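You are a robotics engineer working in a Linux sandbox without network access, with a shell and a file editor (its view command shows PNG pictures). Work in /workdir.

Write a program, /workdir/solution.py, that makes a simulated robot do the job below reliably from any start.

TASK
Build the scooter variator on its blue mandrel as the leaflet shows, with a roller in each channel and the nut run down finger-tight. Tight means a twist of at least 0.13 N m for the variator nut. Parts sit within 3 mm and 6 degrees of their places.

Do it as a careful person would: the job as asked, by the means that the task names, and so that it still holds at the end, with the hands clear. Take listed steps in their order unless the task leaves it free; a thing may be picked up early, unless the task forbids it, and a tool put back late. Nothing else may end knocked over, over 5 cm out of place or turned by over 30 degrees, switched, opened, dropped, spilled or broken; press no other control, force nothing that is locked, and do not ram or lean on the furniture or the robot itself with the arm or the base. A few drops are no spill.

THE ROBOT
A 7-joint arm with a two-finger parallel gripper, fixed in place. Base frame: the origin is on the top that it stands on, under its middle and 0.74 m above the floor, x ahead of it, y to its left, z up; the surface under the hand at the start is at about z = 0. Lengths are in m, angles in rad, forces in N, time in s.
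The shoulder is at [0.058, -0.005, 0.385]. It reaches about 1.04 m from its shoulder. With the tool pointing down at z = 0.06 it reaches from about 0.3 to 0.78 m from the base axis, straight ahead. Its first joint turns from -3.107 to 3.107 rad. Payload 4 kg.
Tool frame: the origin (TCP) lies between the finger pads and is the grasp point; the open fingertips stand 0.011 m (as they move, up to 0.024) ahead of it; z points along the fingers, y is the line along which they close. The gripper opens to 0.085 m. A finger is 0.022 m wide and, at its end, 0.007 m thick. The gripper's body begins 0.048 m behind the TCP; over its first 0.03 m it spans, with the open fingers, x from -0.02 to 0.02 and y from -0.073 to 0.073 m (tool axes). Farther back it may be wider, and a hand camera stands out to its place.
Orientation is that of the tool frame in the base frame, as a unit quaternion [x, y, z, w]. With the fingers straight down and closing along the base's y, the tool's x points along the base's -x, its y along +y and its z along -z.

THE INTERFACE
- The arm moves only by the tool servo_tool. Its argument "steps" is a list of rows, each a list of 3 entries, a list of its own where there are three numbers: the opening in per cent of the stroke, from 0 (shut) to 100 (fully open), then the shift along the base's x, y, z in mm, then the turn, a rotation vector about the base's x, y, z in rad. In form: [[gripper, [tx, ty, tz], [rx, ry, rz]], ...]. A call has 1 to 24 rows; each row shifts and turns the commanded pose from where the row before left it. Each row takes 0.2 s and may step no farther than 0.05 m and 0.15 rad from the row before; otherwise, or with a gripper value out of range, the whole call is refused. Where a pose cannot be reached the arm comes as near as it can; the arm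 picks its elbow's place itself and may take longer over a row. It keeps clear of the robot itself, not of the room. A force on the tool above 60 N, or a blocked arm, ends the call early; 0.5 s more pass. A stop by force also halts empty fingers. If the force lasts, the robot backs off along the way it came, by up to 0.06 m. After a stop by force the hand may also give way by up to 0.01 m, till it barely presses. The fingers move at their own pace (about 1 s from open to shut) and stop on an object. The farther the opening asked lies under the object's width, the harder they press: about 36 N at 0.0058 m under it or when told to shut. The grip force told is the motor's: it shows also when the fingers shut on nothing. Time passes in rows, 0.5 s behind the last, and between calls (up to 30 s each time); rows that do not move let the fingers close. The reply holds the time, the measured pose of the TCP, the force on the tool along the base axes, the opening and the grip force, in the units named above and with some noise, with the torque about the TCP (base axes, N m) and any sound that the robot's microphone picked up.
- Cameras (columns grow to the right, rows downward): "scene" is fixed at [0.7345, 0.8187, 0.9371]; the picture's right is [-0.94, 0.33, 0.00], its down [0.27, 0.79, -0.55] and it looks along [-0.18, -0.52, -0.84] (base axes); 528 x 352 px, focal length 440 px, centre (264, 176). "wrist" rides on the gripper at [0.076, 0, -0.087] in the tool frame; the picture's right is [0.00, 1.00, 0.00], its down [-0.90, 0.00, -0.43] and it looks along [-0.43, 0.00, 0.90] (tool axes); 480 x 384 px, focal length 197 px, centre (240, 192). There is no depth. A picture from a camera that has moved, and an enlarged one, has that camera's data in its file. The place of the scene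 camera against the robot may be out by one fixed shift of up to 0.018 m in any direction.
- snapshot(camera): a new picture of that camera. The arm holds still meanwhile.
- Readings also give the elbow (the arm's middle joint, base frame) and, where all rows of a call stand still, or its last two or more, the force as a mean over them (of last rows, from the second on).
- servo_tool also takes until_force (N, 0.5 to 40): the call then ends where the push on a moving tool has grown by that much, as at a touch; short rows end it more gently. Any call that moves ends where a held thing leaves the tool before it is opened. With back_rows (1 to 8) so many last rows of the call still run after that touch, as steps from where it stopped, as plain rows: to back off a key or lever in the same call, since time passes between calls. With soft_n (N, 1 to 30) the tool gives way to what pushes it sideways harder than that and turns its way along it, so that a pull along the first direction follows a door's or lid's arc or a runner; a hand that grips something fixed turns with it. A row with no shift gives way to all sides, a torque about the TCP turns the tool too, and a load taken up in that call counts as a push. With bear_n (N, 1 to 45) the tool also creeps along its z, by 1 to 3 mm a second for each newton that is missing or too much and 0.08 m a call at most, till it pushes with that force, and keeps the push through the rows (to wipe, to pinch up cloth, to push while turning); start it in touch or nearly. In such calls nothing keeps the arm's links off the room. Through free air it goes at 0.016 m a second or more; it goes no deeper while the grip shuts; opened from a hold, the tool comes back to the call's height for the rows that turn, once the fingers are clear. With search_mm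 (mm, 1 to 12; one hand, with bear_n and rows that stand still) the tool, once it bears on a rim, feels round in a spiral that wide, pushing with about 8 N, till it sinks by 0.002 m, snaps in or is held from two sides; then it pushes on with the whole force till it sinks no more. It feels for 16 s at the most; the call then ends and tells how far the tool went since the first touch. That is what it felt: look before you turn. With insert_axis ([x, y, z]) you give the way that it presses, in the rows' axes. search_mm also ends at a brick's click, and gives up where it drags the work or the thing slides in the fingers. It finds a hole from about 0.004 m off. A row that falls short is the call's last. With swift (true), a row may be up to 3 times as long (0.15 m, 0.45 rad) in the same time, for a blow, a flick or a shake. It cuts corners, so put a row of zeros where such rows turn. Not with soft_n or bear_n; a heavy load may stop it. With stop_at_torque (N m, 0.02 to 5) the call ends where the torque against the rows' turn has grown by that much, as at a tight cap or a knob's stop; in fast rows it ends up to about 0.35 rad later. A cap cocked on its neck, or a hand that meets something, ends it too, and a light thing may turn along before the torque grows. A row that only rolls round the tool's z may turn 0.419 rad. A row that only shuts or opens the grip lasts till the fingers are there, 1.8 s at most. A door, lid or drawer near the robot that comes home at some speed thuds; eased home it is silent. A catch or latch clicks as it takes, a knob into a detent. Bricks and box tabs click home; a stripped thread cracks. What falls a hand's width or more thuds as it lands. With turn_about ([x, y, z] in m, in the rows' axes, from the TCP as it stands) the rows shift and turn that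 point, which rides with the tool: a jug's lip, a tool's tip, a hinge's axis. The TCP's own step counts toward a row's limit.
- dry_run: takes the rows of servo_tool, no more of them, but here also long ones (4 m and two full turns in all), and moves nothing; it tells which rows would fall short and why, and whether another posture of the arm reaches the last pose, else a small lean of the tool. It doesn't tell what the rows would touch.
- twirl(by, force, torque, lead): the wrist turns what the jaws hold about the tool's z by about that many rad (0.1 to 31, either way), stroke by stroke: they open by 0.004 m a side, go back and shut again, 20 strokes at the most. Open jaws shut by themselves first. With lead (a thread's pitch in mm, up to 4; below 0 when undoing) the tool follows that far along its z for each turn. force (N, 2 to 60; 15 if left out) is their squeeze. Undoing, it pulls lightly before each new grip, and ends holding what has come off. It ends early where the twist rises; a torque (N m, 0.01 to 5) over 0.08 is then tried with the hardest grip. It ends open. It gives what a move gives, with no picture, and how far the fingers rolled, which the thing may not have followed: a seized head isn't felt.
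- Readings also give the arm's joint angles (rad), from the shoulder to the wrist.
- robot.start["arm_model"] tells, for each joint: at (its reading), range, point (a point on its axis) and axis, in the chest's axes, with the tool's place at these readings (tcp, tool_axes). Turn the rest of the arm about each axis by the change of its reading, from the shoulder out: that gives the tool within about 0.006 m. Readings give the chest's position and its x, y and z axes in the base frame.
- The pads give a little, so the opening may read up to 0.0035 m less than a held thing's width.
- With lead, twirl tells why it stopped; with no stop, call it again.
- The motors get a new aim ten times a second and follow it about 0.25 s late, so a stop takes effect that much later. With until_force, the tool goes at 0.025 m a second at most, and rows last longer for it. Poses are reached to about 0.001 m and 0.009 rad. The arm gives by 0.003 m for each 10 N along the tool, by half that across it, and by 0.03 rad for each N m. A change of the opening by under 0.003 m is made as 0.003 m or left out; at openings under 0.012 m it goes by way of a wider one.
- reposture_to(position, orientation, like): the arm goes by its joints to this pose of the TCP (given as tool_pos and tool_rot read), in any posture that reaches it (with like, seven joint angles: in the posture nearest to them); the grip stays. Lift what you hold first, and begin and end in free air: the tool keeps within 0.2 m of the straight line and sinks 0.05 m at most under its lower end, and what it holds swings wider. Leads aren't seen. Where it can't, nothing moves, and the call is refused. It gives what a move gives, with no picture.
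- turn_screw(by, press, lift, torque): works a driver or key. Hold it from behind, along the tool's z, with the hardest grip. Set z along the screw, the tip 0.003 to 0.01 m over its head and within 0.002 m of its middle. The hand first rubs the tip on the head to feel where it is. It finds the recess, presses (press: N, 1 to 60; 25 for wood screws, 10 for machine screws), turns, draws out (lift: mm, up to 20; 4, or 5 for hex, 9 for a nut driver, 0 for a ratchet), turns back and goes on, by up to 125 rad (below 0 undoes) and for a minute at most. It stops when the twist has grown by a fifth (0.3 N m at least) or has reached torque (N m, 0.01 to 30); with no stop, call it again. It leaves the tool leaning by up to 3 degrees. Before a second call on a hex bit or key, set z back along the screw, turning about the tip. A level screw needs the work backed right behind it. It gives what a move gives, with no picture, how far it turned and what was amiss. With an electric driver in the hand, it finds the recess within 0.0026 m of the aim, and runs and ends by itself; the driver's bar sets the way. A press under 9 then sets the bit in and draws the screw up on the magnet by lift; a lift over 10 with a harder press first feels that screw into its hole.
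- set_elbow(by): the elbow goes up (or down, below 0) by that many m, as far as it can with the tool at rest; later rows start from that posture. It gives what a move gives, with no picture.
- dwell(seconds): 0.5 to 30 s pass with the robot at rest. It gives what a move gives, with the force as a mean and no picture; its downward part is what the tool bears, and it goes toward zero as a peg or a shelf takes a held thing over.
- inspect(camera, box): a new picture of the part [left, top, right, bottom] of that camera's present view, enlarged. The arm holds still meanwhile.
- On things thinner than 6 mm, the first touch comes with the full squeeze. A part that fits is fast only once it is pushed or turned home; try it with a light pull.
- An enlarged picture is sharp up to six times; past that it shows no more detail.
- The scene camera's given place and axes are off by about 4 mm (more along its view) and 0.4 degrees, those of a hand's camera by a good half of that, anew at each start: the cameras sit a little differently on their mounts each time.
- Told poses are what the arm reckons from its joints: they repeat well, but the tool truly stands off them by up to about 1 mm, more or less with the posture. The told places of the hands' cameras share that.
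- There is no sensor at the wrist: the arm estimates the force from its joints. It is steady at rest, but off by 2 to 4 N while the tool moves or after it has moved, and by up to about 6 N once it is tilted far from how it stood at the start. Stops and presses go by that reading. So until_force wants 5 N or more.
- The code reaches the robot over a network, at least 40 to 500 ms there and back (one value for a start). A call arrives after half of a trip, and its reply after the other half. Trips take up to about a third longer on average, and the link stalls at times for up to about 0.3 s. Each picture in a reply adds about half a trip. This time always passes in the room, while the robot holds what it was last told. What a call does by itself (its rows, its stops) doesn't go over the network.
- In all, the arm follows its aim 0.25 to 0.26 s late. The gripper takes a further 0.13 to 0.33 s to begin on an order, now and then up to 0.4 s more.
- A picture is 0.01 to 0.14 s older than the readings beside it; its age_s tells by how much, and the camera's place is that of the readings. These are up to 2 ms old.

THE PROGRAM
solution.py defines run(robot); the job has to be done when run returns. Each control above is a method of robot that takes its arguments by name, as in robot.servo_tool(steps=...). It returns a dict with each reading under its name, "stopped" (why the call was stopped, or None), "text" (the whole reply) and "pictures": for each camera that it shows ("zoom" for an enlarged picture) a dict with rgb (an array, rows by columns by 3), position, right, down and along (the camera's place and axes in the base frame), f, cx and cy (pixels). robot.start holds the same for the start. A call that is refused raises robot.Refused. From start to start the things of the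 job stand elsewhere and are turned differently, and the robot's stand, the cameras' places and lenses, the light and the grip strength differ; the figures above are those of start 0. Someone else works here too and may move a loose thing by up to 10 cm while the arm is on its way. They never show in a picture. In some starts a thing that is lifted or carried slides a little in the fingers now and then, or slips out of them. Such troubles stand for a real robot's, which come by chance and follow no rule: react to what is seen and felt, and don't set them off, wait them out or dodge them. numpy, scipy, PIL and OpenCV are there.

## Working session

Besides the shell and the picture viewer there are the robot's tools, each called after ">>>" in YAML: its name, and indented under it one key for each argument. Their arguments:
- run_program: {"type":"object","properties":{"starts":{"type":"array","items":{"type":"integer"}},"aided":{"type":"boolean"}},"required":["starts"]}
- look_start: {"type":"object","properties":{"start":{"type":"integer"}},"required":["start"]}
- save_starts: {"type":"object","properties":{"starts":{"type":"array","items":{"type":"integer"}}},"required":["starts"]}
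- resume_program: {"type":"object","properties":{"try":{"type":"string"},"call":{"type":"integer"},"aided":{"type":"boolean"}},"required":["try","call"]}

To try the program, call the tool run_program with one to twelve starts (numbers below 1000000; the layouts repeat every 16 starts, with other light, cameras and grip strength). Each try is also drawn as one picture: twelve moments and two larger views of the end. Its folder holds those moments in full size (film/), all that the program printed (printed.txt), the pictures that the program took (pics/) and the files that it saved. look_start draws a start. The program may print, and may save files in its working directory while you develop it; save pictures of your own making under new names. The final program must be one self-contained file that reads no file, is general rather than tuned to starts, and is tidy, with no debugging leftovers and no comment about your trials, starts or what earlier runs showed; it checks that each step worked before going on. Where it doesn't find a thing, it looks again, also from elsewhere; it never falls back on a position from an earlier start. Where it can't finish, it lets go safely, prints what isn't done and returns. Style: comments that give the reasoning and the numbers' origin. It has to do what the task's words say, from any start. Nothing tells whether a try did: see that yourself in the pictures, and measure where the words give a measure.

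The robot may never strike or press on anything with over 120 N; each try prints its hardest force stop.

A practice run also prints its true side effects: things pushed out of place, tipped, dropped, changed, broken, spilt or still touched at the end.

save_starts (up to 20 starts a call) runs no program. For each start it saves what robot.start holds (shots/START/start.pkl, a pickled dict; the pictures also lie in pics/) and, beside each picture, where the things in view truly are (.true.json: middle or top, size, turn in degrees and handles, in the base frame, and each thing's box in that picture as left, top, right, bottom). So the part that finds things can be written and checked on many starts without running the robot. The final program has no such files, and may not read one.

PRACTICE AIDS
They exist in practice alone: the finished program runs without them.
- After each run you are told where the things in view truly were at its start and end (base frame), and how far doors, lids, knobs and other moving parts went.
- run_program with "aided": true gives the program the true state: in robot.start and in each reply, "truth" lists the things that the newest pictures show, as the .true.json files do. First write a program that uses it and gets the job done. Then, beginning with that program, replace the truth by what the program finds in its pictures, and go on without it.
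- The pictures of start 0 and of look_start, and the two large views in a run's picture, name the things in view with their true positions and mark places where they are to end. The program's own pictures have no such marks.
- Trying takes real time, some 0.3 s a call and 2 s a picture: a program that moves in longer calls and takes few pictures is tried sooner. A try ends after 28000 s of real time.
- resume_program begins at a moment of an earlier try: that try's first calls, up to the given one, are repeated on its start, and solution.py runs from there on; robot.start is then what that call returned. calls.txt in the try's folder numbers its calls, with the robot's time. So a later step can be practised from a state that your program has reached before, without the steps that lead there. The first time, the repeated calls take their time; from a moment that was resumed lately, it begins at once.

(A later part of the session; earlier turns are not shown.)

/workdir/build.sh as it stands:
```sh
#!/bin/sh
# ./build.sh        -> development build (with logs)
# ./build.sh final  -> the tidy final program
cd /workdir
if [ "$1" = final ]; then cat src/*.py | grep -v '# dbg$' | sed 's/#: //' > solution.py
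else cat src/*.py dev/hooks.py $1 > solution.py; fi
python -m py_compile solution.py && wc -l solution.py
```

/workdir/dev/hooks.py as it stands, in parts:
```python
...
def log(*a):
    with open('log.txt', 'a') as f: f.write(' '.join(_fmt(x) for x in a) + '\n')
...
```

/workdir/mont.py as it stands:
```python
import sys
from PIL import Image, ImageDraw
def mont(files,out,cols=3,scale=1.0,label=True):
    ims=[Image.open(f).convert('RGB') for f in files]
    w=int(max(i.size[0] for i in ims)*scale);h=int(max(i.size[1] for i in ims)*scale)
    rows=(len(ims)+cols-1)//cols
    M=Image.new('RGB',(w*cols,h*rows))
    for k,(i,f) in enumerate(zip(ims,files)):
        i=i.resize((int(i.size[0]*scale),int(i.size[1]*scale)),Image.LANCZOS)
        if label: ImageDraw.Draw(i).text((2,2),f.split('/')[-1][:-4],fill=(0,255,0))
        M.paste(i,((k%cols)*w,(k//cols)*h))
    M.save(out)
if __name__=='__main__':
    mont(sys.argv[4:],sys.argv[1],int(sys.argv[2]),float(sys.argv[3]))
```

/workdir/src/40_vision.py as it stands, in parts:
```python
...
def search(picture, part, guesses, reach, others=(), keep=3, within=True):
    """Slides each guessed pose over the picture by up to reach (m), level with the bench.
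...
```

```bash
cd /workdir && grep -l unsettled runs/044_*/log.txt; for r in 167 168; do grep -B2 -A6 'REFUSED' runs/044_start$r/log.txt | cut -c1-170 | grep -v '^  d0\|^  d1' | head -24; echo; done; grep -v '  go t' runs/044_start171/log.txt | awk '/STATE 2 /{f=1} /STATE 3 /{f=0} f' | cut -c1-150
```

```text
runs/044_start164/log.txt
runs/044_start165/log.txt
runs/044_start167/log.txt
runs/044_start168/log.txt
runs/044_start172/log.txt
runs/044_start173/log.txt
  go t 20.9 miss [-0.33 0.50 -0.40] 0.159 j [1.1 -0.13 -0.05 1.9 -0.01 1.4 0.01] z 0.433 
  go t 24.4 miss [-0.09 -0.08 -0.60] 0.395 j [1.7 -0.13 -0.06 1.9 -0.00 1.4 0.01] z 0.433 
  REFUSED [1.7 -0.13 -0.06 1.9 -0.00 1.4 0.01] [2.0 0.12 0.0 1.7 -0.0 1.1 0.0]
  unsettled [100.0 -58.5 16.2]
  unsettled [100.3 -58.3 16.1]
  unsettled [100.3 -58.3 16.1]
  go t 36.1 miss [83.0 -82.0 9.8] 11.2 j [3.0 -0.15 1.0 1.9 0.14 1.3 -0.16] z 0.42 the arm fell short of its aim
  go t 41.9 miss [-0.14 0.19 -0.20] 0.234 j [1.6 0.12 -0.01 1.7 0.0 1.1 0.00] z 0.42 
  go t 45 miss [0.28 -0.62 -0.50] 0.201 j [1.2 0.11 -0.02 1.7 0.00 1.1 0.01] z 0.42 
--
  go t 57.3 miss [-0.35 0.46 -0.31] 0.297 j [0.92 0.36 -0.00 1.5 0.01 0.87 -0.01] z 0.41 
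  go t 60.3 miss [-0.58 0.05 0.19] 0.169 j [1.2 0.36 -0.03 1.5 0.01 0.87 -0.01] z 0.41 
  REFUSED [1.2 0.36 -0.03 1.5 0.01 0.87 -0.01] [1.5 0.36 0.0 1.5 -0.0 0.87 0.0]
  go t 64.1 miss [0.31 0.07 -0.11] 0.325 j [1.4 0.36 -0.15 1.5 0.09 0.87 -0.07] z 0.41 
  REFUSED [1.4 0.36 -0.15 1.5 0.09 0.87 -0.07] [1.8 0.36 0.0 1.5 -0.0 0.87 0.0]
  go t 68.4 miss [0.16 0.04 0.29] 0.235 j [1.5 0.41 -0.51 1.5 0.30 0.90 -0.23] z 0.41 
  go t 74.8 miss [-0.24 -0.22 -0.02] 0.159 j [1.2 0.45 -0.02 2.0 0.03 0.21 -0.02] z 0.233 
  go t 82 miss [0.22 0.10 0.28] 0.118 j [0.87 0.57 -0.05 1.5 -0.46 1.1 1.7] z 0.313 
  go t 86.1 miss [0.03 -0.16 -0.09] 0.399 j [1.2 0.62 -0.05 1.6 0.04 0.96 2.4] z 0.239 
--
  go t 681 miss [-0.63 0.38 0.30] 0.139 j [1.3 0.70 0.02 1.6 -0.02 0.86 -0.70] z 0.192 
  go t 685 miss [-0.03 0.48 -0.10] 0.139 j [1.3 0.65 0.02 1.5 -0.02 0.96 -0.70] z 0.23 
  REFUSED [1.3 0.65 0.02 1.5 -0.02 0.96 -0.70] [1.8 0.59 0.0 2.1 1.3 0.80 -2.5]
  go t 691 miss [-1.3 0.40 0.30] 0.0633 j [1.7 0.60 -0.13 2.1 1.4 0.87 -2.5] z 0.23 

  go t 16.6 miss [-0.29 0.34 -0.50] 0.228 j [1.2 -0.13 -0.04 1.9 -0.01 1.4 0.02] z 0.433 
  go t 20 miss [0.37 -0.48 -0.50] 0.138 j [1.7 -0.13 -0.06 1.9 -0.01 1.4 0.02] z 0.433 
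  REFUSED [1.7 -0.13 -0.06 1.9 -0.01 1.4 0.02] [2.0 0.12 0.0 1.7 -0.0 1.1 0.0]
  unsettled [39.9 -21.3 10.3]
  unsettled [39.9 -22.0 10.3]
  unsettled [39.9 -22.0 10.3]
  go t 30.8 miss [35.1 -30.4 4.5] 4.17 j [1.1 0.11 -0.89 1.7 0.10 1.2 -0.10] z 0.42 the arm fell short of its aim
  go t 35.1 miss [-0.38 0.22 0.20] 0.218 j [1.5 0.12 -0.06 1.7 0.01 1.1 -0.00] z 0.42 
  go t 38.2 miss [0.29 0.11 -0.40] 0.209 j [1.2 0.12 -0.02 1.7 0.00 1.1 0.00] z 0.42 
--
  go t 50.6 miss [-0.20 -0.69 0.19] 0.148 j [0.92 0.36 -0.00 1.5 0.00 0.88 0.00] z 0.41 
  go t 54.1 miss [0.22 0.19 -0.01] 0.26 j [1.2 0.36 -0.02 1.5 0.01 0.88 -0.00] z 0.41 
  REFUSED [1.2 0.36 -0.02 1.5 0.01 0.88 -0.00] [1.5 0.36 0.0 1.5 -0.0 0.87 0.0]
  go t 57.7 miss [0.18 0.11 0.09] 0.414 j [1.4 0.37 -0.14 1.5 0.08 0.88 -0.07] z 0.41 
  REFUSED [1.4 0.37 -0.14 1.5 0.08 0.88 -0.07] [1.8 0.36 0.0 1.5 -0.0 0.87 0.0]
  go t 61.5 miss [0.50 -0.00 -0.11] 0.253 j [1.5 0.41 -0.50 1.5 0.29 0.90 -0.23] z 0.41 
  go t 68.4 miss [-0.07 0.02 -0.42] 0.234 j [1.2 0.44 -0.02 2.1 0.04 0.21 -0.04] z 0.233 
  go t 75.5 miss [0.08 0.11 0.28] 0.0875 j [0.87 0.56 -0.06 1.5 -0.46 1.1 1.7] z 0.313 
  go t 79.4 miss [0.09 0.41 0.71] 0.127 j [1.2 0.61 -0.06 1.6 0.04 0.95 2.4] z 0.239 
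--
== drive boss 0 t 300
  go t 303 miss [-0.34 -0.25 0.70] 0.206 j [1.2 0.34 0.00 2.2 -0.00 0.38 0.00] z 0.23 
  REFUSED [1.2 0.34 0.00 2.2 -0.00 0.38 0.00] [1.6 0.33 0.0 2.3 -0.0 0.10 0.0]
  go t 306 miss [-0.34 0.09 -0.20] 0.102 j [1.5 0.33 -0.15 2.3 0.46 0.11 -0.45] z 0.233 

STATE 2 call 188 told 75.69 0.33 -86.82
== copper shim 0 t 258
  d024_find_copper 0.985 at [472.7 187.9 14.9] 0.778 [('nut', 0.46)]
  d025_rest_rest 0.82 at [469.8 186.8 7.3] 21.5
  grip cost 0.854 yaw/tilt -5.93 0 open 0.0422 turn None r 0.453
  d026_hover_copper 0.952 at [471.5 187.9 15.1] [-1.1 -0.05 0.17]
  lower  miss [0.25 0.01 -0.07] [0.9, -0.2, 0.1]
  closed 30 for 30.2 37.5
  d027_hand_copper 0.941 at [633.3 215.2 160.8] [-0.23 0.39 -0.05] [0.06 0.13 -1.1] 
  lower stopped in row 9: the force on the tool changed by as much a miss [-0.29 -0.12 37.6] [-2.1, -0.3, 0.9]
  reached 55.6 over seat; left 37.6
  d028_hand_copper 0.902 at [633.9 215.7 161.4] [-0.48 0.01 -0.10] [-1.7 -20.6 2.5] 
  lower stopped in row 9: the force on the tool changed by as much a miss [0.95 0.52 40.7] [-0.6, -0.9, 0.8]
  reached 54.7 over seat; left 40.7
  d029_hand_copper 0.887 at [633.7 215.4 162.3] [-0.71 0.13 -0.39] [3.9 -9.4 0.54] 
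  lower stopped in row 10: the force on the tool changed by as much  miss [-0.01 -0.10 43.5] [-0.9, -0.6, -0.2]
  reached 53.5 over seat; left 43.5
  d030_hand_copper 0.957 at [632.7 216.3 164.1] [0.27 -0.00 -0.03] [-0.64 -12.4 -2.1] 
  lower  miss [1.3 0.05 0.38] [1.6, -1.0, 3.2]
  reached 10.4 over seat; left 0.381
  bias [-1.1 -0.55 0.0]
  d031_check_copper 0.959 at [633.8 215.0 66.2] [0.51 0.52 0.52]
  off [0.49 -0.53 -0.33] 1.36
```

```bash
cd /workdir && cat > dev/bias.py <<'E'
import glob,re,sys,numpy as np
rows=[]
for f in sorted(sum([glob.glob('/workdir/runs/%s_start*/log.txt'%r) for r in sys.argv[1:]],[])):
    L=open(f).read().split('\n'); m=next(l for l in L if l.startswith('mount'))
    x,y=[float(v) for v in re.search(r'mandrel \[(\S+) (\S+)',m).groups()]
    a=np.arctan2(y,x-60); R=np.array([[np.cos(a),np.sin(a)],[-np.sin(a),np.cos(a)]])
    out={};tries={};cur=None;sw=[]
    for l in L:
        if l.startswith('=='): cur=l.split()[1]
        if l.startswith('  bias'): out[cur]=R@np.array([float(v) for v in l.split('[')[1].split()[:2]])
        if l.startswith('  reached'): tries[cur]=tries.get(cur,0)+1
        if 'hand_copper' in l and 'FAILED' not in l: sw.append(re.findall(r'\[([^\]]*)\]',l)[1:3])
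    v=[out.get(k,np.full(2,np.nan)) for k in ('starter','finned','copper','drive','sliding')]
    rows.append(np.ravel(v))
    print(f.split('/')[-2][9:],' | '.join('%5.1f %5.1f'%tuple(b) for b in v),tries.get('copper'),sw[0])
print(np.nanmean(rows,0).round(2)); print(np.nanstd(rows,0).round(2))
E
python dev/bias.py 037 041 044
```

```text
140  -0.1  -0.1 |  -0.3  -0.1 |  -0.4  -0.2 |   0.0   0.1 |   0.3   0.0 1 ['0.11 0.34 -0.07', '0.04 -0.11 -0.66']
141   0.2   0.3 |   0.3   0.4 |   0.0   0.2 |  -0.0   0.3 |  -0.0   0.6 1 ['0.06 0.25 0.03', '0.05 0.09 -0.88']
142   0.0   0.0 |  -0.2   0.0 |  -0.4   0.3 |  -0.3   0.3 |   0.1   0.4 1 ['-0.27 0.10 -0.13', '-0.11 -0.06 -2.4']
143   0.4   0.0 |   0.0  -0.1 |  -0.2   0.1 |  -0.5  -0.1 |  -0.5   0.2 1 ['-0.01 0.34 -0.01', '0.05 0.07 0.24']
144   0.4  -0.1 |   0.2  -0.3 |   0.1  -0.3 |   0.2  -0.1 |   0.2  -0.4 1 ['0.60 -0.06 -0.01', '-0.17 -0.09 -0.55']
145  -0.3   0.2 |  -0.4   0.5 |  -0.6   0.5 |  -0.1   0.5 |   0.0   0.5 1 ['-0.56 0.28 0.07', '0.04 -0.02 -0.80']
146  -0.1   0.2 |  -0.2   0.5 |  -0.2   0.1 |  -0.0   0.6 |  -0.1   0.9 1 ['-0.48 -0.35 -0.12', '0.08 0.11 -1.7']
147   0.1  -0.1 |  -0.0  -0.1 |  -0.3   0.1 |  -0.0  -0.1 |   0.1   0.2 1 ['-0.72 -0.11 -0.14', '-0.12 0.07 0.00']
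148  -0.1   0.1 |  -0.2   0.1 |  -0.1  -0.2 |   0.3  -0.4 |   0.6  -0.4 1 ['-0.08 -0.17 -0.04', '0.04 0.01 0.40']
149  -0.1  -0.2 |  -0.5  -0.2 |  -0.7  -0.2 |  -0.7  -0.0 |  -0.5   0.3 1 ['-0.41 0.02 -0.09', '0.07 -0.22 0.59']
150  -0.2   0.3 |  -0.3   0.2 |  -0.5   0.3 |  -0.7   0.4 |  -0.8  -0.1 2 ['-0.79 -0.36 -0.19', '-0.04 0.09 -0.01']
151  -0.1   0.1 |  -0.3   0.0 |  -0.2  -0.0 |  -0.3   0.3 |  -0.2   0.1 1 ['0.21 0.27 -0.40', '-0.09 0.16 -0.69']
152   0.0  -0.1 |  -0.3  -0.2 |  -0.3  -0.4 |  -0.2  -0.0 |  -0.3   0.1 1 ['-0.42 0.48 -0.13', '0.13 -0.02 -0.19']
153  -0.7   0.2 |  -0.3   0.1 |  -0.7  -0.0 |  -0.3   0.0 |  -0.1   0.0 1 ['-0.42 0.11 0.21', '0.05 -0.06 -0.26']
154  -0.1   0.1 |  -0.3   0.2 |  -0.4  -0.1 |  -0.6   0.0 |  -0.4  -0.0 1 ['-0.57 0.46 -0.06', '-0.26 -0.09 0.71']
155   0.2   0.2 |   0.2   0.3 |  -0.3   0.5 |  -0.0   0.4 |   0.1   0.1 7 ['0.06 -0.28 0.16', '-0.06 0.07 0.87']
156  -0.5  -0.1 |  -0.5  -0.2 |  -1.1  -0.3 |  -0.6  -0.4 |  -0.4  -0.1 1 ['-0.49 0.21 0.21', '-0.07 0.04 -1.4']
157  -0.0  -0.2 |  -0.1  -0.3 |  -0.1  -0.2 |  -0.0  -0.3 |   0.0   0.0 1 ['0.22 0.11 -0.18', '0.14 0.09 -1.3']
158  -0.2   0.2 |   0.1   0.1 |   0.1   0.4 |   0.3   0.5 |   0.5   0.4 1 ['-0.39 0.23 0.05', '-0.01 0.11 -2.9']
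159  -0.4  -0.3 |  -0.8  -0.1 |  -0.8   0.0 |  -0.2  -0.0 |  -0.3   0.0 1 ['-0.63 -0.25 -0.15', '-0.09 0.15 0.27']
160  -0.1   0.2 |  -0.1   0.1 |  -0.4   0.3 |  -0.0   0.2 |  -0.0   0.2 1 ['-0.30 0.06 -0.03', '0.06 -0.04 -1.1']
161   0.1   0.0 |   0.2  -0.0 |   0.0  -0.1 |   0.3  -0.2 |   0.6   0.1 1 ['-0.08 0.05 -0.29', '-0.08 0.14 -1.1']
162  -0.1   0.1 |  -0.1   0.4 |  -0.2   0.4 |  -0.0   0.3 |  -0.0   0.0 1 ['-0.20 -0.24 -0.15', '-0.14 -0.01 0.56']
163   0.2   0.1 |   0.7   0.2 |   0.3   0.2 |   0.4  -0.0 |   0.1   0.0 2 ['-0.18 -0.13 0.11', '0.22 0.10 0.42']
164  -0.3  -0.1 |  -0.4  -0.1 |  -0.5  -0.2 |  -0.3  -0.2 |  -0.2  -0.1 1 ['-0.11 0.61 -0.04', '0.19 0.08 0.66']
165   0.1  -0.2 |  -0.0  -0.3 |  -0.3  -0.1 |  -0.2  -0.1 |   0.1   0.1 1 ['-0.20 -0.24 -0.04', '-0.01 0.06 -1.9']
166   0.4   0.2 |  -0.0  -0.2 |   0.1  -0.2 |   0.4  -0.1 |   0.4  -0.4 1 ['0.02 0.01 -0.02', '-0.10 0.07 -0.57']
167   0.2  -0.2 |  -0.2  -0.1 |  -0.1  -0.0 |   0.0   0.2 |   0.1   0.1 1 ['-0.37 -0.06 -0.07', '0.08 0.13 0.84']
168  -0.1  -0.1 |  -0.3   0.1 |  -0.2   0.0 |  -0.1  -0.1 |   0.1  -0.0 1 ['-0.13 0.13 -0.01', '0.02 0.07 0.01']
169   0.1  -0.1 |   0.0  -0.3 |   0.0  -0.2 |  -0.2  -0.1 |   0.1  -0.4 1 ['-0.36 0.18 -0.05', '-0.07 -0.13 -0.00']
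170   0.1   0.1 |  -0.2  -0.2 |  -0.4  -0.2 |   0.4  -0.1 |  -0.1  -0.2 1 ['-0.22 0.19 -0.02', '0.09 -0.13 -0.16']
171   0.2  -0.2 |   0.2  -0.3 |  -1.2  -0.1 |  -0.6  -0.1 |  -0.3  -0.1 4 ['-0.23 0.39 -0.05', '0.06 0.13 -1.1']
172   0.1   0.2 |  -0.3   0.0 |  -0.5  -0.2 |  -0.3   0.0 |  -0.2  -0.3 1 ['-0.64 0.18 -0.12', '0.08 -0.06 -1.3']
173  -0.5   0.2 |  -0.2   0.2 |  -0.3   0.4 |  -0.2   0.3 |  -0.1   0.4 1 ['-0.28 0.17 -0.07', '0.03 0.08 -0.40']
174  -0.3  -0.1 |  -0.3   0.1 |  -0.1   0.1 |   0.1   0.2 |   0.3   0.1 1 ['0.03 0.13 -0.02', '0.05 0.10 -0.32']
175   0.3  -0.1 |   0.3   0.1 |   0.1   0.1 |   0.1   0.1 |   0.3   0.3 1 ['-0.06 0.05 -0.02', '-0.03 -0.04 -0.35']
[-0.02  0.02 -0.12  0.02 -0.3   0.01 -0.11  0.07 -0.02  0.07]
[0.25 0.17 0.27 0.23 0.33 0.24 0.31 0.24 0.31 0.27]
```

```bash
cd /workdir && cat > dev/inhand.py <<'E'
import glob,re,sys,numpy as np,collections
D=collections.defaultdict(list);H=collections.defaultdict(list)
for f in sorted(sum([glob.glob('/workdir/runs/%s_start*/log.txt'%r) for r in sys.argv[1:]],[])):
    fresh=False
    for l in open(f):
        if l.startswith('  grip'): w=l.split(); yaw,tilt=float(w[4]),float(w[5])
        if '_hover_' in l: z=float(re.findall(r'\[([^\]]*)\]',l)[0].split()[2])
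        if l.startswith('  lower'): miss=[float(v) for v in re.findall(r'miss \[([^\]]*)\]',l)[0].split()]
        if l.startswith('  closed'): fresh=True
        if '_hand_' in l and fresh and 'FAILED' not in l and 'SLID' not in l:
            fresh=False
            if abs(tilt)<12: D[l.split()[0].split('_')[2]].append([float(v) for v in re.findall(r'\[([^\]]*)\]',l)[1].split()]+[z])
for k,v in D.items(): print(k,len(v),np.mean(v,0).round(2),np.std(v,0).round(2))
E
python dev/inhand.py 037 041 044; python mont.py /tmp/m.png 3 1 runs/044_start171/d026_hover_copper.jpg runs/044_start171/d027_hand_copper.jpg runs/044_start171/d028_hand_copper.jpg
```

```text
starter 35 [-0.01  0.08 -0.02  6.11] [0.32 0.22 0.13 0.41]
copper 37 [-0.23  0.08 -0.05 14.95] [0.29 0.24 0.12 0.49]
drive 34 [-0.16  0.07 -0.04 17.93] [0.22 0.23 0.13 0.49]
roller 154 [ 0.05  0.08 -0.05 11.65] [0.38 0.27 0.22 2.05]
ramp 35 [ 0.03  0.09 -0.23  8.33] [0.23 0.23 0.14 0.48]
slide 88 [-0.3   0.09  0.02  8.92] [ 0.39  0.23  0.19 10.53]
spacer 24 [-0.3   0.11 -0.06  6.  ] [0.26 0.22 0.09 0.36]
washer 33 [-0.19  0.1  -0.04 15.43] [0.25 0.23 0.1  0.46]
nut 34 [-0.16  0.09 -0.01  6.56] [0.33 0.23 0.15 0.42]
finned 19 [-0.02  0.06 -0.12 15.55] [0.19 0.28 0.13 0.55]
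sliding 15 [-0.14  0.05 -0.15 20.89] [0.35 0.24 0.14 0.52]
```

View /tmp/m.png

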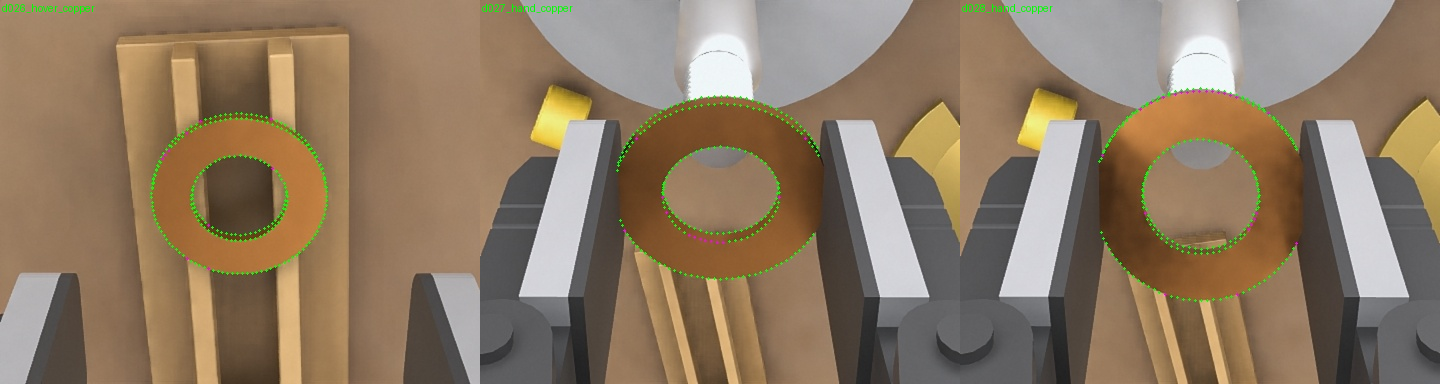

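```bash
cd /workdir && ./build.sh dev/drop.py
```

```text
2416 solution.py
```

>>> run_program:
  starts: [176,177,178,179,180,181,182,183,184,185,186,187]

```text
start 176: the program ran to its end; ended at 1951 s after 905 calls; force stops 0; side effects: none; picture: runs/045_start176/film.png
truly, at the start (base frame, m): starter dog middle [0.549, 0.43, 0.005], turned 6.0 degrees; finned drive face middle [0.691, 0.47, 0.016], turned -67.0 degrees; copper shim middle [0.485, 0.352, 0.015], turned -113.0 degrees; long drive boss middle [0.618, 0.337, 0.018], turned -94.0 degrees; sliding face middle [0.899, 0.315, 0.021], turned 23.0 degrees; roller weight middle [0.617, 0.098, 0.01], turned -27.0 degrees; roller weight middle [0.719, 0.305, 0.01], turned 83.0 degrees; roller weight middle [0.764, 0.339, 0.01], turned 96.0 degrees; roller weight middle [0.624, 0.019, 0.01], turned -147.0 degrees; roller weight middle [0.745, 0.23, 0.01], turned -134.0 degrees; roller weight middle [0.513, -0.122, 0.01], turned 90.0 degrees; ramp plate middle [0.511, 0.063, 0.009], turned 105.0 degrees; slide guide middle [0.381, 0.269, 0.008], turned 77.0 degrees; slide guide middle [0.682, 0.138, 0.008], turned -115.0 degrees; slide guide middle [0.421, 0.365, 0.008], turned -161.0 degrees; spacer collar middle [0.482, -0.086, 0.006], turned -89.0 degrees
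truly, at the end (base frame, m): finned drive face middle [0.633, 0.216, 0.05], turned -73.0 degrees; sliding face middle [0.634, 0.216, 0.088], turned -14.0 degrees; ramp plate middle [0.633, 0.216, 0.106], turned 106.0 degrees; slide guide middle [0.645, 0.262, 0.102], turned 76.0 degrees; slide guide middle [0.588, 0.202, 0.102], turned -164.0 degrees; slide guide middle [0.668, 0.183, 0.102], turned -43.0 degrees; spacer collar middle [0.633, 0.216, 0.121], turned -78.0 degrees; steel washer middle [0.633, 0.216, 0.128], turned 179.0 degrees; variator nut middle [0.633, 0.216, 0.136], turned 15.0 degrees; shim rest middle [0.473, 0.324, 0.007], turned -113.0 degrees; roller holder middle [0.735, 0.12, 0.004], turned -135.0 degrees
roller: it slipped out
slide guide: it slipped out
slide guide: it slipped out
spacer collar: it slipped out
nut: it slipped out
The variator is built and its nut is tight.

start 177: the program ran to its end; ended at 1922 s after 989 calls; force stops 0; side effects: none; picture: runs/045_start177/film.png
truly, at the start (base frame, m): starter dog middle [0.52, 0.28, 0.005], turned -23.0 degrees; finned drive face middle [0.619, 0.505, 0.016], turned -105.0 degrees; copper shim middle [0.456, 0.199, 0.015], turned -154.0 degrees; long drive boss middle [0.689, 0.303, 0.018], turned 172.0 degrees; sliding face middle [0.808, 0.336, 0.021], turned -133.0 degrees; roller weight middle [0.635, -0.004, 0.01], turned 52.0 degrees; roller weight middle [0.553, -0.144, 0.01], turned -134.0 degrees; roller weight middle [0.607, 0.328, 0.01], turned -145.0 degrees; roller weight middle [0.446, 0.061, 0.01], turned -168.0 degrees; roller weight middle [0.686, 0.155, 0.01], turned 18.0 degrees; roller weight middle [0.72, 0.027, 0.01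], turned 61.0 degrees; ramp plate middle [0.554, 0.08, 0.009], turned 142.0 degrees; slide guide middle [0.458, 0.319, 0.008], turned -92.0 degrees; slide guide middle [0.349, 0.133, 0.008], turned -169.0 degrees; slide guide middle [0.544, -0.052, 0.008], turned -152.0 degrees; spacer collar middle [0.333, 0.069, 0.006], turned 176.0 degrees
truly, at the end (base frame, m): finned drive face middle [0.633, 0.215, 0.05], turned -138.0 degrees; sliding face middle [0.633, 0.216, 0.088], turned -135.0 degrees; ramp plate middle [0.633, 0.216, 0.106], turned 105.0 degrees; slide guide middle [0.646, 0.261, 0.102], turned 75.0 degrees; slide guide middle [0.588, 0.204, 0.102], turned -165.0 degrees; slide guide middle [0.666, 0.183, 0.102], turned -45.0 degrees; spacer collar middle [0.633, 0.215, 0.121], turned -171.0 degrees; steel washer middle [0.633, 0.215, 0.128], turned -147.0 degrees; variator nut middle [0.633, 0.216, 0.136], turned -161.0 degrees; shim rest middle [0.429, 0.186, 0.007], turned -154.0 degrees; roller holder middle [0.735, 0.12, 0.004], turned -135.0 degrees
starter dog: it slipped out
drive boss: it slipped out
sliding face: it slipped out
roller: the fingers didn't close on it
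roller: it slipped out
The variator is built and its nut is tight.

start 178: the program ran to its end; ended at 2728 s after 1555 calls; force stops 0; side effects: none; picture: runs/045_start178/film.png
truly, at the start (base frame, m): starter dog middle [0.115, 0.531, 0.005], turned -157.0 degrees; finned drive face middle [0.089, 0.732, 0.016], turned -105.0 degrees; copper shim middle [0.205, 0.445, 0.015], turned -90.0 degrees; long drive boss middle [0.28, 0.66, 0.018], turned -4.0 degrees; sliding face middle [0.425, 0.771, 0.021], turned 13.0 degrees; roller weight middle [0.314, 0.276, 0.01], turned 126.0 degrees; roller weight middle [0.203, 0.624, 0.01], turned -10.0 degrees; roller weight middle [0.211, 0.72, 0.01], turned 56.0 degrees; roller weight middle [0.37, 0.623, 0.01], turned -128.0 degrees; roller weight middle [0.169, 0.255, 0.01], turned -112.0 degrees; roller weight middle [0.374, 0.494, 0.01], turned 117.0 degrees; ramp plate middle [0.299, 0.411, 0.009], turned 90.0 degrees; slide guide middle [0.216, 0.499, 0.008], turned -179.0 degrees; slide guide middle [0.417, 0.283, 0.008], turned 103.0 degrees; slide guide middle [0.376, 0.297, 0.008], turned 153.0 degrees; spacer collar middle [0.091, 0.426, 0.006], turned -58.0 degrees
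truly, at the end (base frame, m): finned drive face middle [0.295, 0.55, 0.05], turned -99.0 degrees; sliding face middle [0.295, 0.551, 0.088], turned 30.0 degrees; ramp plate middle [0.295, 0.55, 0.106], turned 149.0 degrees; slide guide middle [0.271, 0.51, 0.102], turned -120.0 degrees; slide guide middle [0.342, 0.55, 0.102], turned 0.0 degrees; slide guide middle [0.271, 0.592, 0.102], turned 120.0 degrees; spacer collar middle [0.295, 0.55, 0.121], turned -76.0 degrees; steel washer middle [0.295, 0.55, 0.128], turned -118.0 degrees; variator nut middle [0.295, 0.55, 0.136], turned 60.0 degrees; shim rest middle [0.205, 0.415, 0.007], turned -90.0 degrees; roller holder middle [0.435, 0.555, 0.004], turned -90.0 degrees
finned drive face: it slipped out
finned drive face: it isn't where it was
finned drive face: there is no room for the fingers
finned drive face: there is no room for the fingers
finned drive face: there is no room for the fingers
roller: it slipped out
roller: it slipped out
roller: it slipped out
roller: it slipped out
roller: it slipped out
slide guide: it slipped out
slide guide: it isn't where it was
The variator is built and its nut is tight.

start 179: the program ran to its end; ended at 1517 s after 827 calls; force stops 0; side effects: none; picture: runs/045_start179/film.png
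truly, at the start (base frame, m): starter dog middle [0.382, 0.25, 0.005], turned -105.0 degrees; finned drive face middle [0.655, 0.483, 0.016], turned -158.0 degrees; copper shim middle [0.499, 0.18, 0.015], turned -133.0 degrees; long drive boss middle [0.69, 0.314, 0.018], turned 119.0 degrees; sliding face middle [0.862, 0.308, 0.021], turned -124.0 degrees; roller weight middle [0.55, 0.246, 0.01], turned -59.0 degrees; roller weight middle [0.619, 0.363, 0.01], turned 110.0 degrees; roller weight middle [0.729, 0.206, 0.01], turned 56.0 degrees; roller weight middle [0.445, -0.075, 0.01], turned -4.0 degrees; roller weight middle [0.55, -0.11, 0.01], turned 43.0 degrees; roller weight middle [0.665, 0.147, 0.01], turned 140.0 degrees; ramp plate middle [0.532, 0.035, 0.009], turned -70.0 degrees; slide guide middle [0.6, 0.261, 0.008], turned -32.0 degrees; slide guide middle [0.54, -0.159, 0.008], turned 150.0 degrees; slide guide middle [0.36, 0.111, 0.008], turned -46.0 degrees; spacer collar middle [0.506, 0.398, 0.006], turned 154.0 degrees
truly, at the end (base frame, m): finned drive face middle [0.633, 0.216, 0.05], turned 169.0 degrees; sliding face middle [0.634, 0.216, 0.088], turned -136.0 degrees; ramp plate middle [0.633, 0.215, 0.106], turned -16.0 degrees; slide guide middle [0.588, 0.204, 0.102], turned -166.0 degrees; slide guide middle [0.646, 0.261, 0.102], turned 74.0 degrees; slide guide middle [0.666, 0.182, 0.102], turned -45.0 degrees; spacer collar middle [0.633, 0.215, 0.121], turned 127.0 degrees; steel washer middle [0.633, 0.215, 0.128], turned -166.0 degrees; variator nut middle [0.633, 0.216, 0.136], turned 135.0 degrees; shim rest middle [0.479, 0.158, 0.007], turned -133.0 degrees; roller holder middle [0.735, 0.12, 0.004], turned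 -135.0 degrees
finned drive face: it slipped out
slide guide: it slipped out
The variator is built and its nut is tight.

start 180: the program ran to its end; ended at 1596 s after 1097 calls; force stops 0; side effects: none; picture: runs/045_start180/film.png
truly, at the start (base frame, m): starter dog middle [0.195, 0.645, 0.005], turned 29.0 degrees; finned drive face middle [0.16, 0.768, 0.016], turned 5.0 degrees; copper shim middle [0.203, 0.468, 0.015], turned -103.0 degrees; long drive boss middle [0.338, 0.706, 0.018], turned 136.0 degrees; sliding face middle [0.401, 0.81, 0.021], turned -75.0 degrees; roller weight middle [0.351, 0.647, 0.01], turned -90.0 degrees; roller weight middle [0.477, 0.533, 0.01], turned -38.0 degrees; roller weight middle [0.381, 0.581, 0.01], turned 33.0 degrees; roller weight middle [0.205, 0.586, 0.01], turned -120.0 degrees; roller weight middle [0.472, 0.588, 0.008], turned -98.0 degrees; roller weight middle [0.282, 0.288, 0.01], turned 153.0 degrees; ramp plate middle [0.325, 0.445, 0.009], turned -125.0 degrees; slide guide middle [0.427, 0.292, 0.008], turned 103.0 degrees; slide guide middle [0.364, 0.311, 0.008], turned -65.0 degrees; slide guide middle [0.233, 0.291, 0.008], turned 31.0 degrees; spacer collar middle [0.13, 0.431, 0.006], turned -179.0 degrees
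truly, at the end (base frame, m): finned drive face middle [0.295, 0.6, 0.05], turned -19.0 degrees; sliding face middle [0.296, 0.601, 0.088], turned -90.0 degrees; roller weight middle [0.296, 0.417, 0.013], turned -159.0 degrees; roller weight middle [0.271, 0.614, 0.088], turned 150.0 degrees; roller weight middle [0.296, 0.628, 0.088], turned -90.0 degrees; roller weight middle [0.272, 0.587, 0.088], turned 30.0 degrees; roller weight middle [0.295, 0.573, 0.088], turned -90.0 degrees; ramp plate middle [0.325, 0.445, 0.009], turned -125.0 degrees; slide guide middle [0.427, 0.292, 0.008], turned 103.0 degrees; slide guide middle [0.364, 0.311, 0.008], turned -65.0 degrees; slide guide middle [0.233, 0.291, 0.008], turned 31.0 degrees; spacer collar middle [0.13, 0.431, 0.006], turned -179.0 degrees; steel washer middle [0.189, 0.409, 0.015], turned -103.0 degrees; variator nut middle [0.188, 0.312, 0.007], turned 60.0 degrees
finned drive face: it isn't where it was
roller: it slipped out
roller: it slipped out
Not finished: no roller was found. Still to do: fit the roller, fit the ramp plate, fit the slide guide, fit the slide guide, fit the slide guide, fit the spacer collar, fit the washer, fit the nut, run the nut down.

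start 181: the program ran to its end; ended at 2012 s after 1045 calls; force stops 0; side effects: none; picture: runs/045_start181/film.png
truly, at the start (base frame, m): starter dog middle [0.717, 0.278, 0.005], turned 146.0 degrees; finned drive face middle [0.647, 0.521, 0.016], turned 29.0 degrees; copper shim middle [0.456, 0.205, 0.015], turned -132.0 degrees; long drive boss middle [0.53, 0.367, 0.018], turned -154.0 degrees; sliding face middle [0.878, 0.291, 0.021], turned 161.0 degrees; roller weight middle [0.67, 0.141, 0.01], turned 136.0 degrees; roller weight middle [0.852, 0.169, 0.01], turned 163.0 degrees; roller weight middle [0.716, 0.18, 0.01], turned 46.0 degrees; roller weight middle [0.738, 0.041, 0.01], turned 142.0 degrees; roller weight middle [0.528, 0.246, 0.01], turned -178.0 degrees; roller weight middle [0.665, 0.317, 0.01], turned -80.0 degrees; ramp plate middle [0.536, 0.086, 0.009], turned -162.0 degrees; slide guide middle [0.466, 0.284, 0.008], turned 117.0 degrees; slide guide middle [0.349, 0.1, 0.008], turned -43.0 degrees; slide guide middle [0.486, -0.063, 0.008], turned -160.0 degrees; spacer collar middle [0.364, 0.216, 0.006], turned -16.0 degrees
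truly, at the end (base frame, m): finned drive face middle [0.633, 0.216, 0.05], turned -4.0 degrees; sliding face middle [0.633, 0.215, 0.088], turned 105.0 degrees; ramp plate middle [0.633, 0.216, 0.106], turned -134.0 degrees; slide guide middle [0.667, 0.182, 0.102], turned -45.0 degrees; slide guide middle [0.588, 0.203, 0.102], turned -165.0 degrees; slide guide middle [0.645, 0.261, 0.102], turned 75.0 degrees; spacer collar middle [0.633, 0.215, 0.121], turned -36.0 degrees; steel washer middle [0.633, 0.216, 0.128], turned -147.0 degrees; variator nut middle [0.633, 0.216, 0.136], turned -103.0 degrees; shim rest middle [0.436, 0.183, 0.007], turned -132.0 degrees; roller holder middle [0.735, 0.12, 0.004], turned -135.0 degrees; variator leaflet middle [0.844, -0.035, 0.133], turned -137.0 degrees
starter dog: it isn't where it was
starter dog: it slipped out
starter dog: it slipped out
slide guide: it slipped out
slide guide: it slipped out
slide guide: it slipped out
The variator is built and its nut is tight.

start 182: the program ran to its end; ended at 1749 s after 952 calls; force stops 0; side effects: none; picture: runs/045_start182/film.png
truly, at the start (base frame, m): starter dog middle [0.44, 0.304, 0.005], turned 135.0 degrees; finned drive face middle [0.571, 0.369, 0.016], turned -43.0 degrees; copper shim middle [0.329, 0.124, 0.015], turned -139.0 degrees; long drive boss middle [0.326, 0.222, 0.018], turned 108.0 degrees; sliding face middle [0.722, 0.215, 0.021], turned 50.0 degrees; roller weight middle [0.456, -0.113, 0.01], turned 68.0 degrees; roller weight middle [0.438, 0.209, 0.01], turned -145.0 degrees; roller weight middle [0.406, 0.177, 0.01], turned -149.0 degrees; roller weight middle [0.518, 0.254, 0.01], turned 86.0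 degrees; roller weight middle [0.405, 0.255, 0.01], turned -69.0 degrees; roller weight middle [0.603, 0.19, 0.01], turned 154.0 degrees; ramp plate middle [0.392, 0.013, 0.009], turned -116.0 degrees; slide guide middle [0.25, 0.272, 0.008], turned 8.0 degrees; slide guide middle [0.26, -0.018, 0.008], turned 17.0 degrees; slide guide middle [0.49, -0.076, 0.008], turned -43.0 degrees; spacer collar middle [0.176, 0.051, 0.006], turned 88.0 degrees
truly, at the end (base frame, m): finned drive face middle [0.491, 0.145, 0.05], turned -47.0 degrees; sliding face middle [0.492, 0.145, 0.088], turned 106.0 degrees; ramp plate middle [0.491, 0.145, 0.106], turned -134.0 degrees; slide guide middle [0.503, 0.19, 0.102], turned 76.0 degrees; slide guide middle [0.526, 0.112, 0.102], turned -44.0 degrees; slide guide middle [0.447, 0.132, 0.102], turned -164.0 degrees; spacer collar middle [0.491, 0.145, 0.121], turned 78.0 degrees; steel washer middle [0.491, 0.145, 0.128], turned -145.0 degrees; variator nut middle [0.491, 0.145, 0.136], turned -103.0 degrees; shim rest middle [0.306, 0.105, 0.007], turned -139.0 degrees; roller holder middle [0.592, 0.042, 0.004], turned -137.0 degrees; variator leaflet middle [0.685, -0.104, 0.133], turned -135.0 degrees
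sliding face: it slipped out
roller: it slipped out
roller: it slipped out
roller: it slipped out
The variator is built and its nut is tight.

start 183: the program ran to its end; ended at 2667 s after 1191 calls; force stops 0; side effects: none; picture: runs/045_start183/film.png
truly, at the start (base frame, m): starter dog middle [0.323, 0.614, 0.005], turned 94.0 degrees; finned drive face middle [0.064, 0.722, 0.016], turned 31.0 degrees; copper shim middle [0.105, 0.419, 0.015], turned -67.0 degrees; long drive boss middle [0.223, 0.358, 0.018], turned 47.0 degrees; sliding face middle [0.286, 0.736, 0.021], turned 155.0 degrees; roller weight middle [0.406, 0.709, 0.01], turned -92.0 degrees; roller weight middle [0.316, 0.547, 0.01], turned 17.0 degrees; roller weight middle [0.381, 0.411, 0.017], turned 120.0 degrees; roller weight middle [0.372, 0.22, 0.01], turned 161.0 degrees; roller weight middle [0.285, 0.389, 0.01], turned 66.0 degrees; roller weight middle [0.431, 0.483, 0.01], turned 32.0 degrees; ramp plate middle [0.09, 0.541, 0.009], turned -35.0 degrees; slide guide middle [0.302, 0.473, 0.008], turned -134.0 degrees; slide guide middle [0.364, 0.329, 0.008], turned -140.0 degrees; slide guide middle [0.435, 0.443, 0.008], turned -7.0 degrees; spacer collar middle [0.289, 0.264, 0.006], turned 14.0 degrees
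truly, at the end (base frame, m): finned drive face middle [0.245, 0.5, 0.05], turned -51.0 degrees; sliding face middle [0.245, 0.5, 0.088], turned 149.0 degrees; ramp plate middle [0.245, 0.5, 0.106], turned -92.0 degrees; slide guide middle [0.221, 0.46, 0.102], turned -121.0 degrees; slide guide middle [0.223, 0.541, 0.102], turned 119.0 degrees; slide guide middle [0.293, 0.499, 0.102], turned -1.0 degrees; spacer collar middle [0.245, 0.5, 0.121], turned 18.0 degrees; steel washer middle [0.245, 0.501, 0.128], turned -85.0 degrees; variator nut middle [0.245, 0.5, 0.136], turned 61.0 degrees; shim rest middle [0.116, 0.391, 0.007], turned -67.0 degrees; roller holder middle [0.385, 0.506, 0.004], turned -90.0 degrees
starter dog: it slipped out
finned drive face: it isn't where it was
roller: the fingers didn't close on it
roller: it slipped out
roller: it slipped out
slide guide: it slipped out
The variator is built and its nut is tight.

start 184: the program ran to its end; ended at 2570 s after 1123 calls; force stops 0; side effects: none; picture: runs/045_start184/film.png
truly, at the start (base frame, m): starter dog middle [0.32, 0.549, 0.005], turned -54.0 degrees; finned drive face middle [0.002, 0.67, 0.016], turned 77.0 degrees; copper shim middle [0.136, 0.378, 0.015], turned -116.0 degrees; long drive boss middle [0.045, 0.532, 0.018], turned 50.0 degrees; sliding face middle [0.33, 0.714, 0.021], turned -75.0 degrees; roller weight middle [0.1, 0.579, 0.01], turned -140.0 degrees; roller weight middle [0.205, 0.687, 0.01], turned 138.0 degrees; roller weight middle [0.18, 0.64, 0.01], turned 1.0 degrees; roller weight middle [0.164, 0.592, 0.01], turned 54.0 degrees; roller weight middle [0.428, 0.567, 0.01], turned 42.0 degrees; roller weight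 middle [0.382, 0.245, 0.01], turned -148.0 degrees; ramp plate middle [0.282, 0.367, 0.009], turned 86.0 degrees; slide guide middle [0.377, 0.305, 0.008], turned 139.0 degrees; slide guide middle [0.184, 0.445, 0.008], turned 58.0 degrees; slide guide middle [0.296, 0.255, 0.008], turned 169.0 degrees; spacer collar middle [0.214, 0.267, 0.006], turned 98.0 degrees
truly, at the end (base frame, m): finned drive face middle [0.245, 0.5, 0.05], turned 57.0 degrees; long drive boss middle [0.245, 0.5, 0.085], turned 61.0 degrees; sliding face middle [0.245, 0.5, 0.088], turned -89.0 degrees; roller weight middle [0.222, 0.486, 0.088], turned -149.0 degrees; roller weight middle [0.269, 0.514, 0.088], turned 31.0 degrees; roller weight middle [0.222, 0.514, 0.088], turned 151.0 degrees; roller weight middle [0.245, 0.528, 0.088], turned 91.0 degrees; roller weight middle [0.269, 0.486, 0.088], turned 151.0 degrees; roller weight middle [0.313, 0.422, 0.009], turned -140.0 degrees; ramp plate middle [0.282, 0.367, 0.009], turned 86.0 degrees; slide guide middle [0.377, 0.305, 0.008], turned 139.0 degrees; slide guide middle [0.184, 0.445, 0.008], turned 58.0 degrees; slide guide middle [0.296, 0.255, 0.008], turned 169.0 degrees; spacer collar middle [0.214, 0.267, 0.006], turned 98.0 degrees; steel washer middle [0.11, 0.325, 0.015], turned -116.0 degrees; variator nut middle [0.081, 0.478, 0.007], turned 134.0 degrees
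starter dog: it slipped out
drive boss: it slipped out
roller: it slipped out
roller: it isn't where it was
roller: there is no room for the fingers
roller: it isn't where it was
roller: the fingers didn't close on it
roller: the fingers didn't close on it
roller: there is no room for the fingers
roller: there is no room for the fingers
roller: there is no room for the fingers
roller: there is no room for the fingers
roller: there is no room for the fingers
roller: there is no room for the fingers
roller: there is no room for the fingers
roller: there is no room for the fingers
Not finished: the roller couldn't be built in. Still to do: fit the roller, fit the ramp plate, fit the slide guide, fit the slide guide, fit the slide guide, fit the spacer collar, fit the washer, fit the nut, run the nut down.

start 185: the program ran to its end; ended at 2017 s after 1107 calls; force stops 0; side effects: none; picture: runs/045_start185/film.png
truly, at the start (base frame, m): starter dog middle [0.633, 0.453, 0.005], turned 58.0 degrees; finned drive face middle [0.763, 0.407, 0.016], turned 61.0 degrees; copper shim middle [0.478, 0.187, 0.015], turned -136.0 degrees; long drive boss middle [0.749, 0.21, 0.018], turned 152.0 degrees; sliding face middle [0.872, 0.283, 0.021], turned 109.0 degrees; roller weight middle [0.681, 0.052, 0.017], turned 152.0 degrees; roller weight middle [0.521, 0.39, 0.01], turned -2.0 degrees; roller weight middle [0.568, 0.306, 0.01], turned 167.0 degrees; roller weight middle [0.612, 0.344, 0.01], turned 89.0 degrees; roller weight middle [0.617, 0.009, 0.01], turned 165.0 degrees; roller weight middle [0.393, 0.042, 0.01], turned -132.0 degrees; ramp plate middle [0.53, 0.074, 0.009], turned 119.0 degrees; slide guide middle [0.519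, 0.318, 0.008], turned 79.0 degrees; slide guide middle [0.753, 0.056, 0.008], turned -89.0 degrees; slide guide middle [0.403, 0.328, 0.008], turned -169.0 degrees; spacer collar middle [0.636, 0.112, 0.006], turned 113.0 degrees
truly, at the end (base frame, m): finned drive face middle [0.633, 0.216, 0.05], turned 56.0 degrees; sliding face middle [0.633, 0.215, 0.088], turned 104.0 degrees; ramp plate middle [0.633, 0.215, 0.106], turned 104.0 degrees; slide guide middle [0.646, 0.261, 0.102], turned 75.0 degrees; slide guide middle [0.666, 0.182, 0.102], turned -45.0 degrees; slide guide middle [0.588, 0.204, 0.102], turned -166.0 degrees; spacer collar middle [0.633, 0.215, 0.121], turned 37.0 degrees; steel washer middle [0.634, 0.215, 0.128], turned -169.0 degrees; variator nut middle [0.633, 0.216, 0.136], turned -165.0 degrees; shim rest middle [0.456, 0.166, 0.007], turned -136.0 degrees; roller holder middle [0.731, 0.109, 0.004], turned -135.0 degrees
copper shim: it slipped out
copper shim: the fingers didn't close on it
roller: it isn't where it was
roller: it slipped out
roller: it isn't where it was
roller: it isn't where it was
slide guide: it slipped out
The variator is built and its nut is tight.

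start 186: the program ran to its end; ended at 1672 s after 910 calls; force stops 0; side effects: none; picture: runs/045_start186/film.png
truly, at the start (base frame, m): starter dog middle [0.527, 0.372, 0.005], turned 33.0 degrees; finned drive face middle [0.657, 0.319, 0.016], turned -139.0 degrees; copper shim middle [0.376, 0.179, 0.015], turned -144.0 degrees; long drive boss middle [0.711, 0.417, 0.018], turned 135.0 degrees; sliding face middle [0.785, 0.247, 0.021], turned -130.0 degrees; roller weight middle [0.601, 0.118, 0.01], turned -88.0 degrees; roller weight middle [0.513, 0.304, 0.01], turned -137.0 degrees; roller weight middle [0.432, 0.236, 0.01], turned 50.0 degrees; roller weight middle [0.412, 0.286, 0.01], turned -76.0 degrees; roller weight middle [0.649, 0.188, 0.01], turned -152.0 degrees; roller weight middle [0.328, -0.098, 0.01], turned -113.0 degrees; ramp plate middle [0.46, 0.08, 0.009], turned -162.0 degrees; slide guide middle [0.329, 0.024, 0.008], turned 74.0 degrees; slide guide middle [0.289, -0.062, 0.008], turned -88.0 degrees; slide guide middle [0.428, -0.092, 0.008], turned 71.0 degrees; spacer collar middle [0.564, 0.27, 0.006], turned 12.0 degrees
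truly, at the end (base frame, m): finned drive face middle [0.527, 0.18, 0.05], turned -140.0 degrees; sliding face middle [0.527, 0.18, 0.088], turned -137.0 degrees; ramp plate middle [0.527, 0.18, 0.106], turned -136.0 degrees; slide guide middle [0.559, 0.146, 0.102], turned -46.0 degrees; slide guide middle [0.481, 0.169, 0.102], turned -166.0 degrees; slide guide middle [0.54, 0.225, 0.102], turned 74.0 degrees; spacer collar middle [0.527, 0.18, 0.121], turned -4.0 degrees; steel washer middle [0.526, 0.18, 0.128], turned -174.0 degrees; variator nut middle [0.527, 0.18, 0.136], turned -103.0 degrees; shim rest middle [0.352, 0.162, 0.007], turned -144.0 degrees; roller holder middle [0.629, 0.085, 0.004], turned -135.0 degrees
starter dog: it slipped out
sliding face: it slipped out
roller: it slipped out
slide guide: it slipped out
The variator is built and its nut is tight.

start 187: the program ran to its end; ended at 2118 s after 1092 calls; force stops 0; side effects: none; picture: runs/045_start187/film.png
truly, at the start (base frame, m): starter dog middle [0.73, 0.307, 0.005], turned 62.0 degrees; finned drive face middle [0.718, 0.491, 0.016], turned -130.0 degrees; copper shim middle [0.471, 0.188, 0.015], turned -158.0 degrees; long drive boss middle [0.611, 0.39, 0.018], turned 111.0 degrees; sliding face middle [0.883, 0.276, 0.021], turned -48.0 degrees; roller weight middle [0.662, 0.124, 0.01], turned -162.0 degrees; roller weight middle [0.82, 0.129, 0.01], turned 131.0 degrees; roller weight middle [0.743, 0.223, 0.01], turned 19.0 degrees; roller weight middle [0.543, 0.25, 0.01], turned 169.0 degrees; roller weight middle [0.612, -0.012, 0.01], turned -29.0 degrees; roller weight middle [0.604, 0.334, 0.01], turned 114.0 degrees; ramp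 plate middle [0.542, 0.079, 0.009], turned -162.0 degrees; slide guide middle [0.42, 0.279, 0.008], turned -91.0 degrees; slide guide middle [0.58, -0.031, 0.008], turned -103.0 degrees; slide guide middle [0.522, -0.097, 0.008], turned 175.0 degrees; spacer collar middle [0.356, 0.114, 0.006], turned 67.0 degrees
truly, at the end (base frame, m): finned drive face middle [0.633, 0.216, 0.05], turned -140.0 degrees; sliding face middle [0.633, 0.216, 0.088], turned -16.0 degrees; ramp plate middle [0.633, 0.216, 0.106], turned -136.0 degrees; slide guide middle [0.646, 0.261, 0.102], turned 75.0 degrees; slide guide middle [0.666, 0.182, 0.102], turned -45.0 degrees; slide guide middle [0.587, 0.204, 0.102], turned -165.0 degrees; spacer collar middle [0.633, 0.216, 0.121], turned 67.0 degrees; steel washer middle [0.633, 0.216, 0.128], turned -173.0 degrees; variator nut middle [0.633, 0.216, 0.136], turned 72.0 degrees; shim rest middle [0.444, 0.177, 0.007], turned -158.0 degrees; roller holder middle [0.735, 0.12, 0.004], turned -135.0 degrees
drive boss: it slipped out
roller: it isn't where it was
roller: it slipped out
slide guide: it slipped out
slide guide: it slipped out
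slide guide: it slipped out
slide guide: it slipped out
nut: it slipped out
The variator is built and its nut is tight.
```

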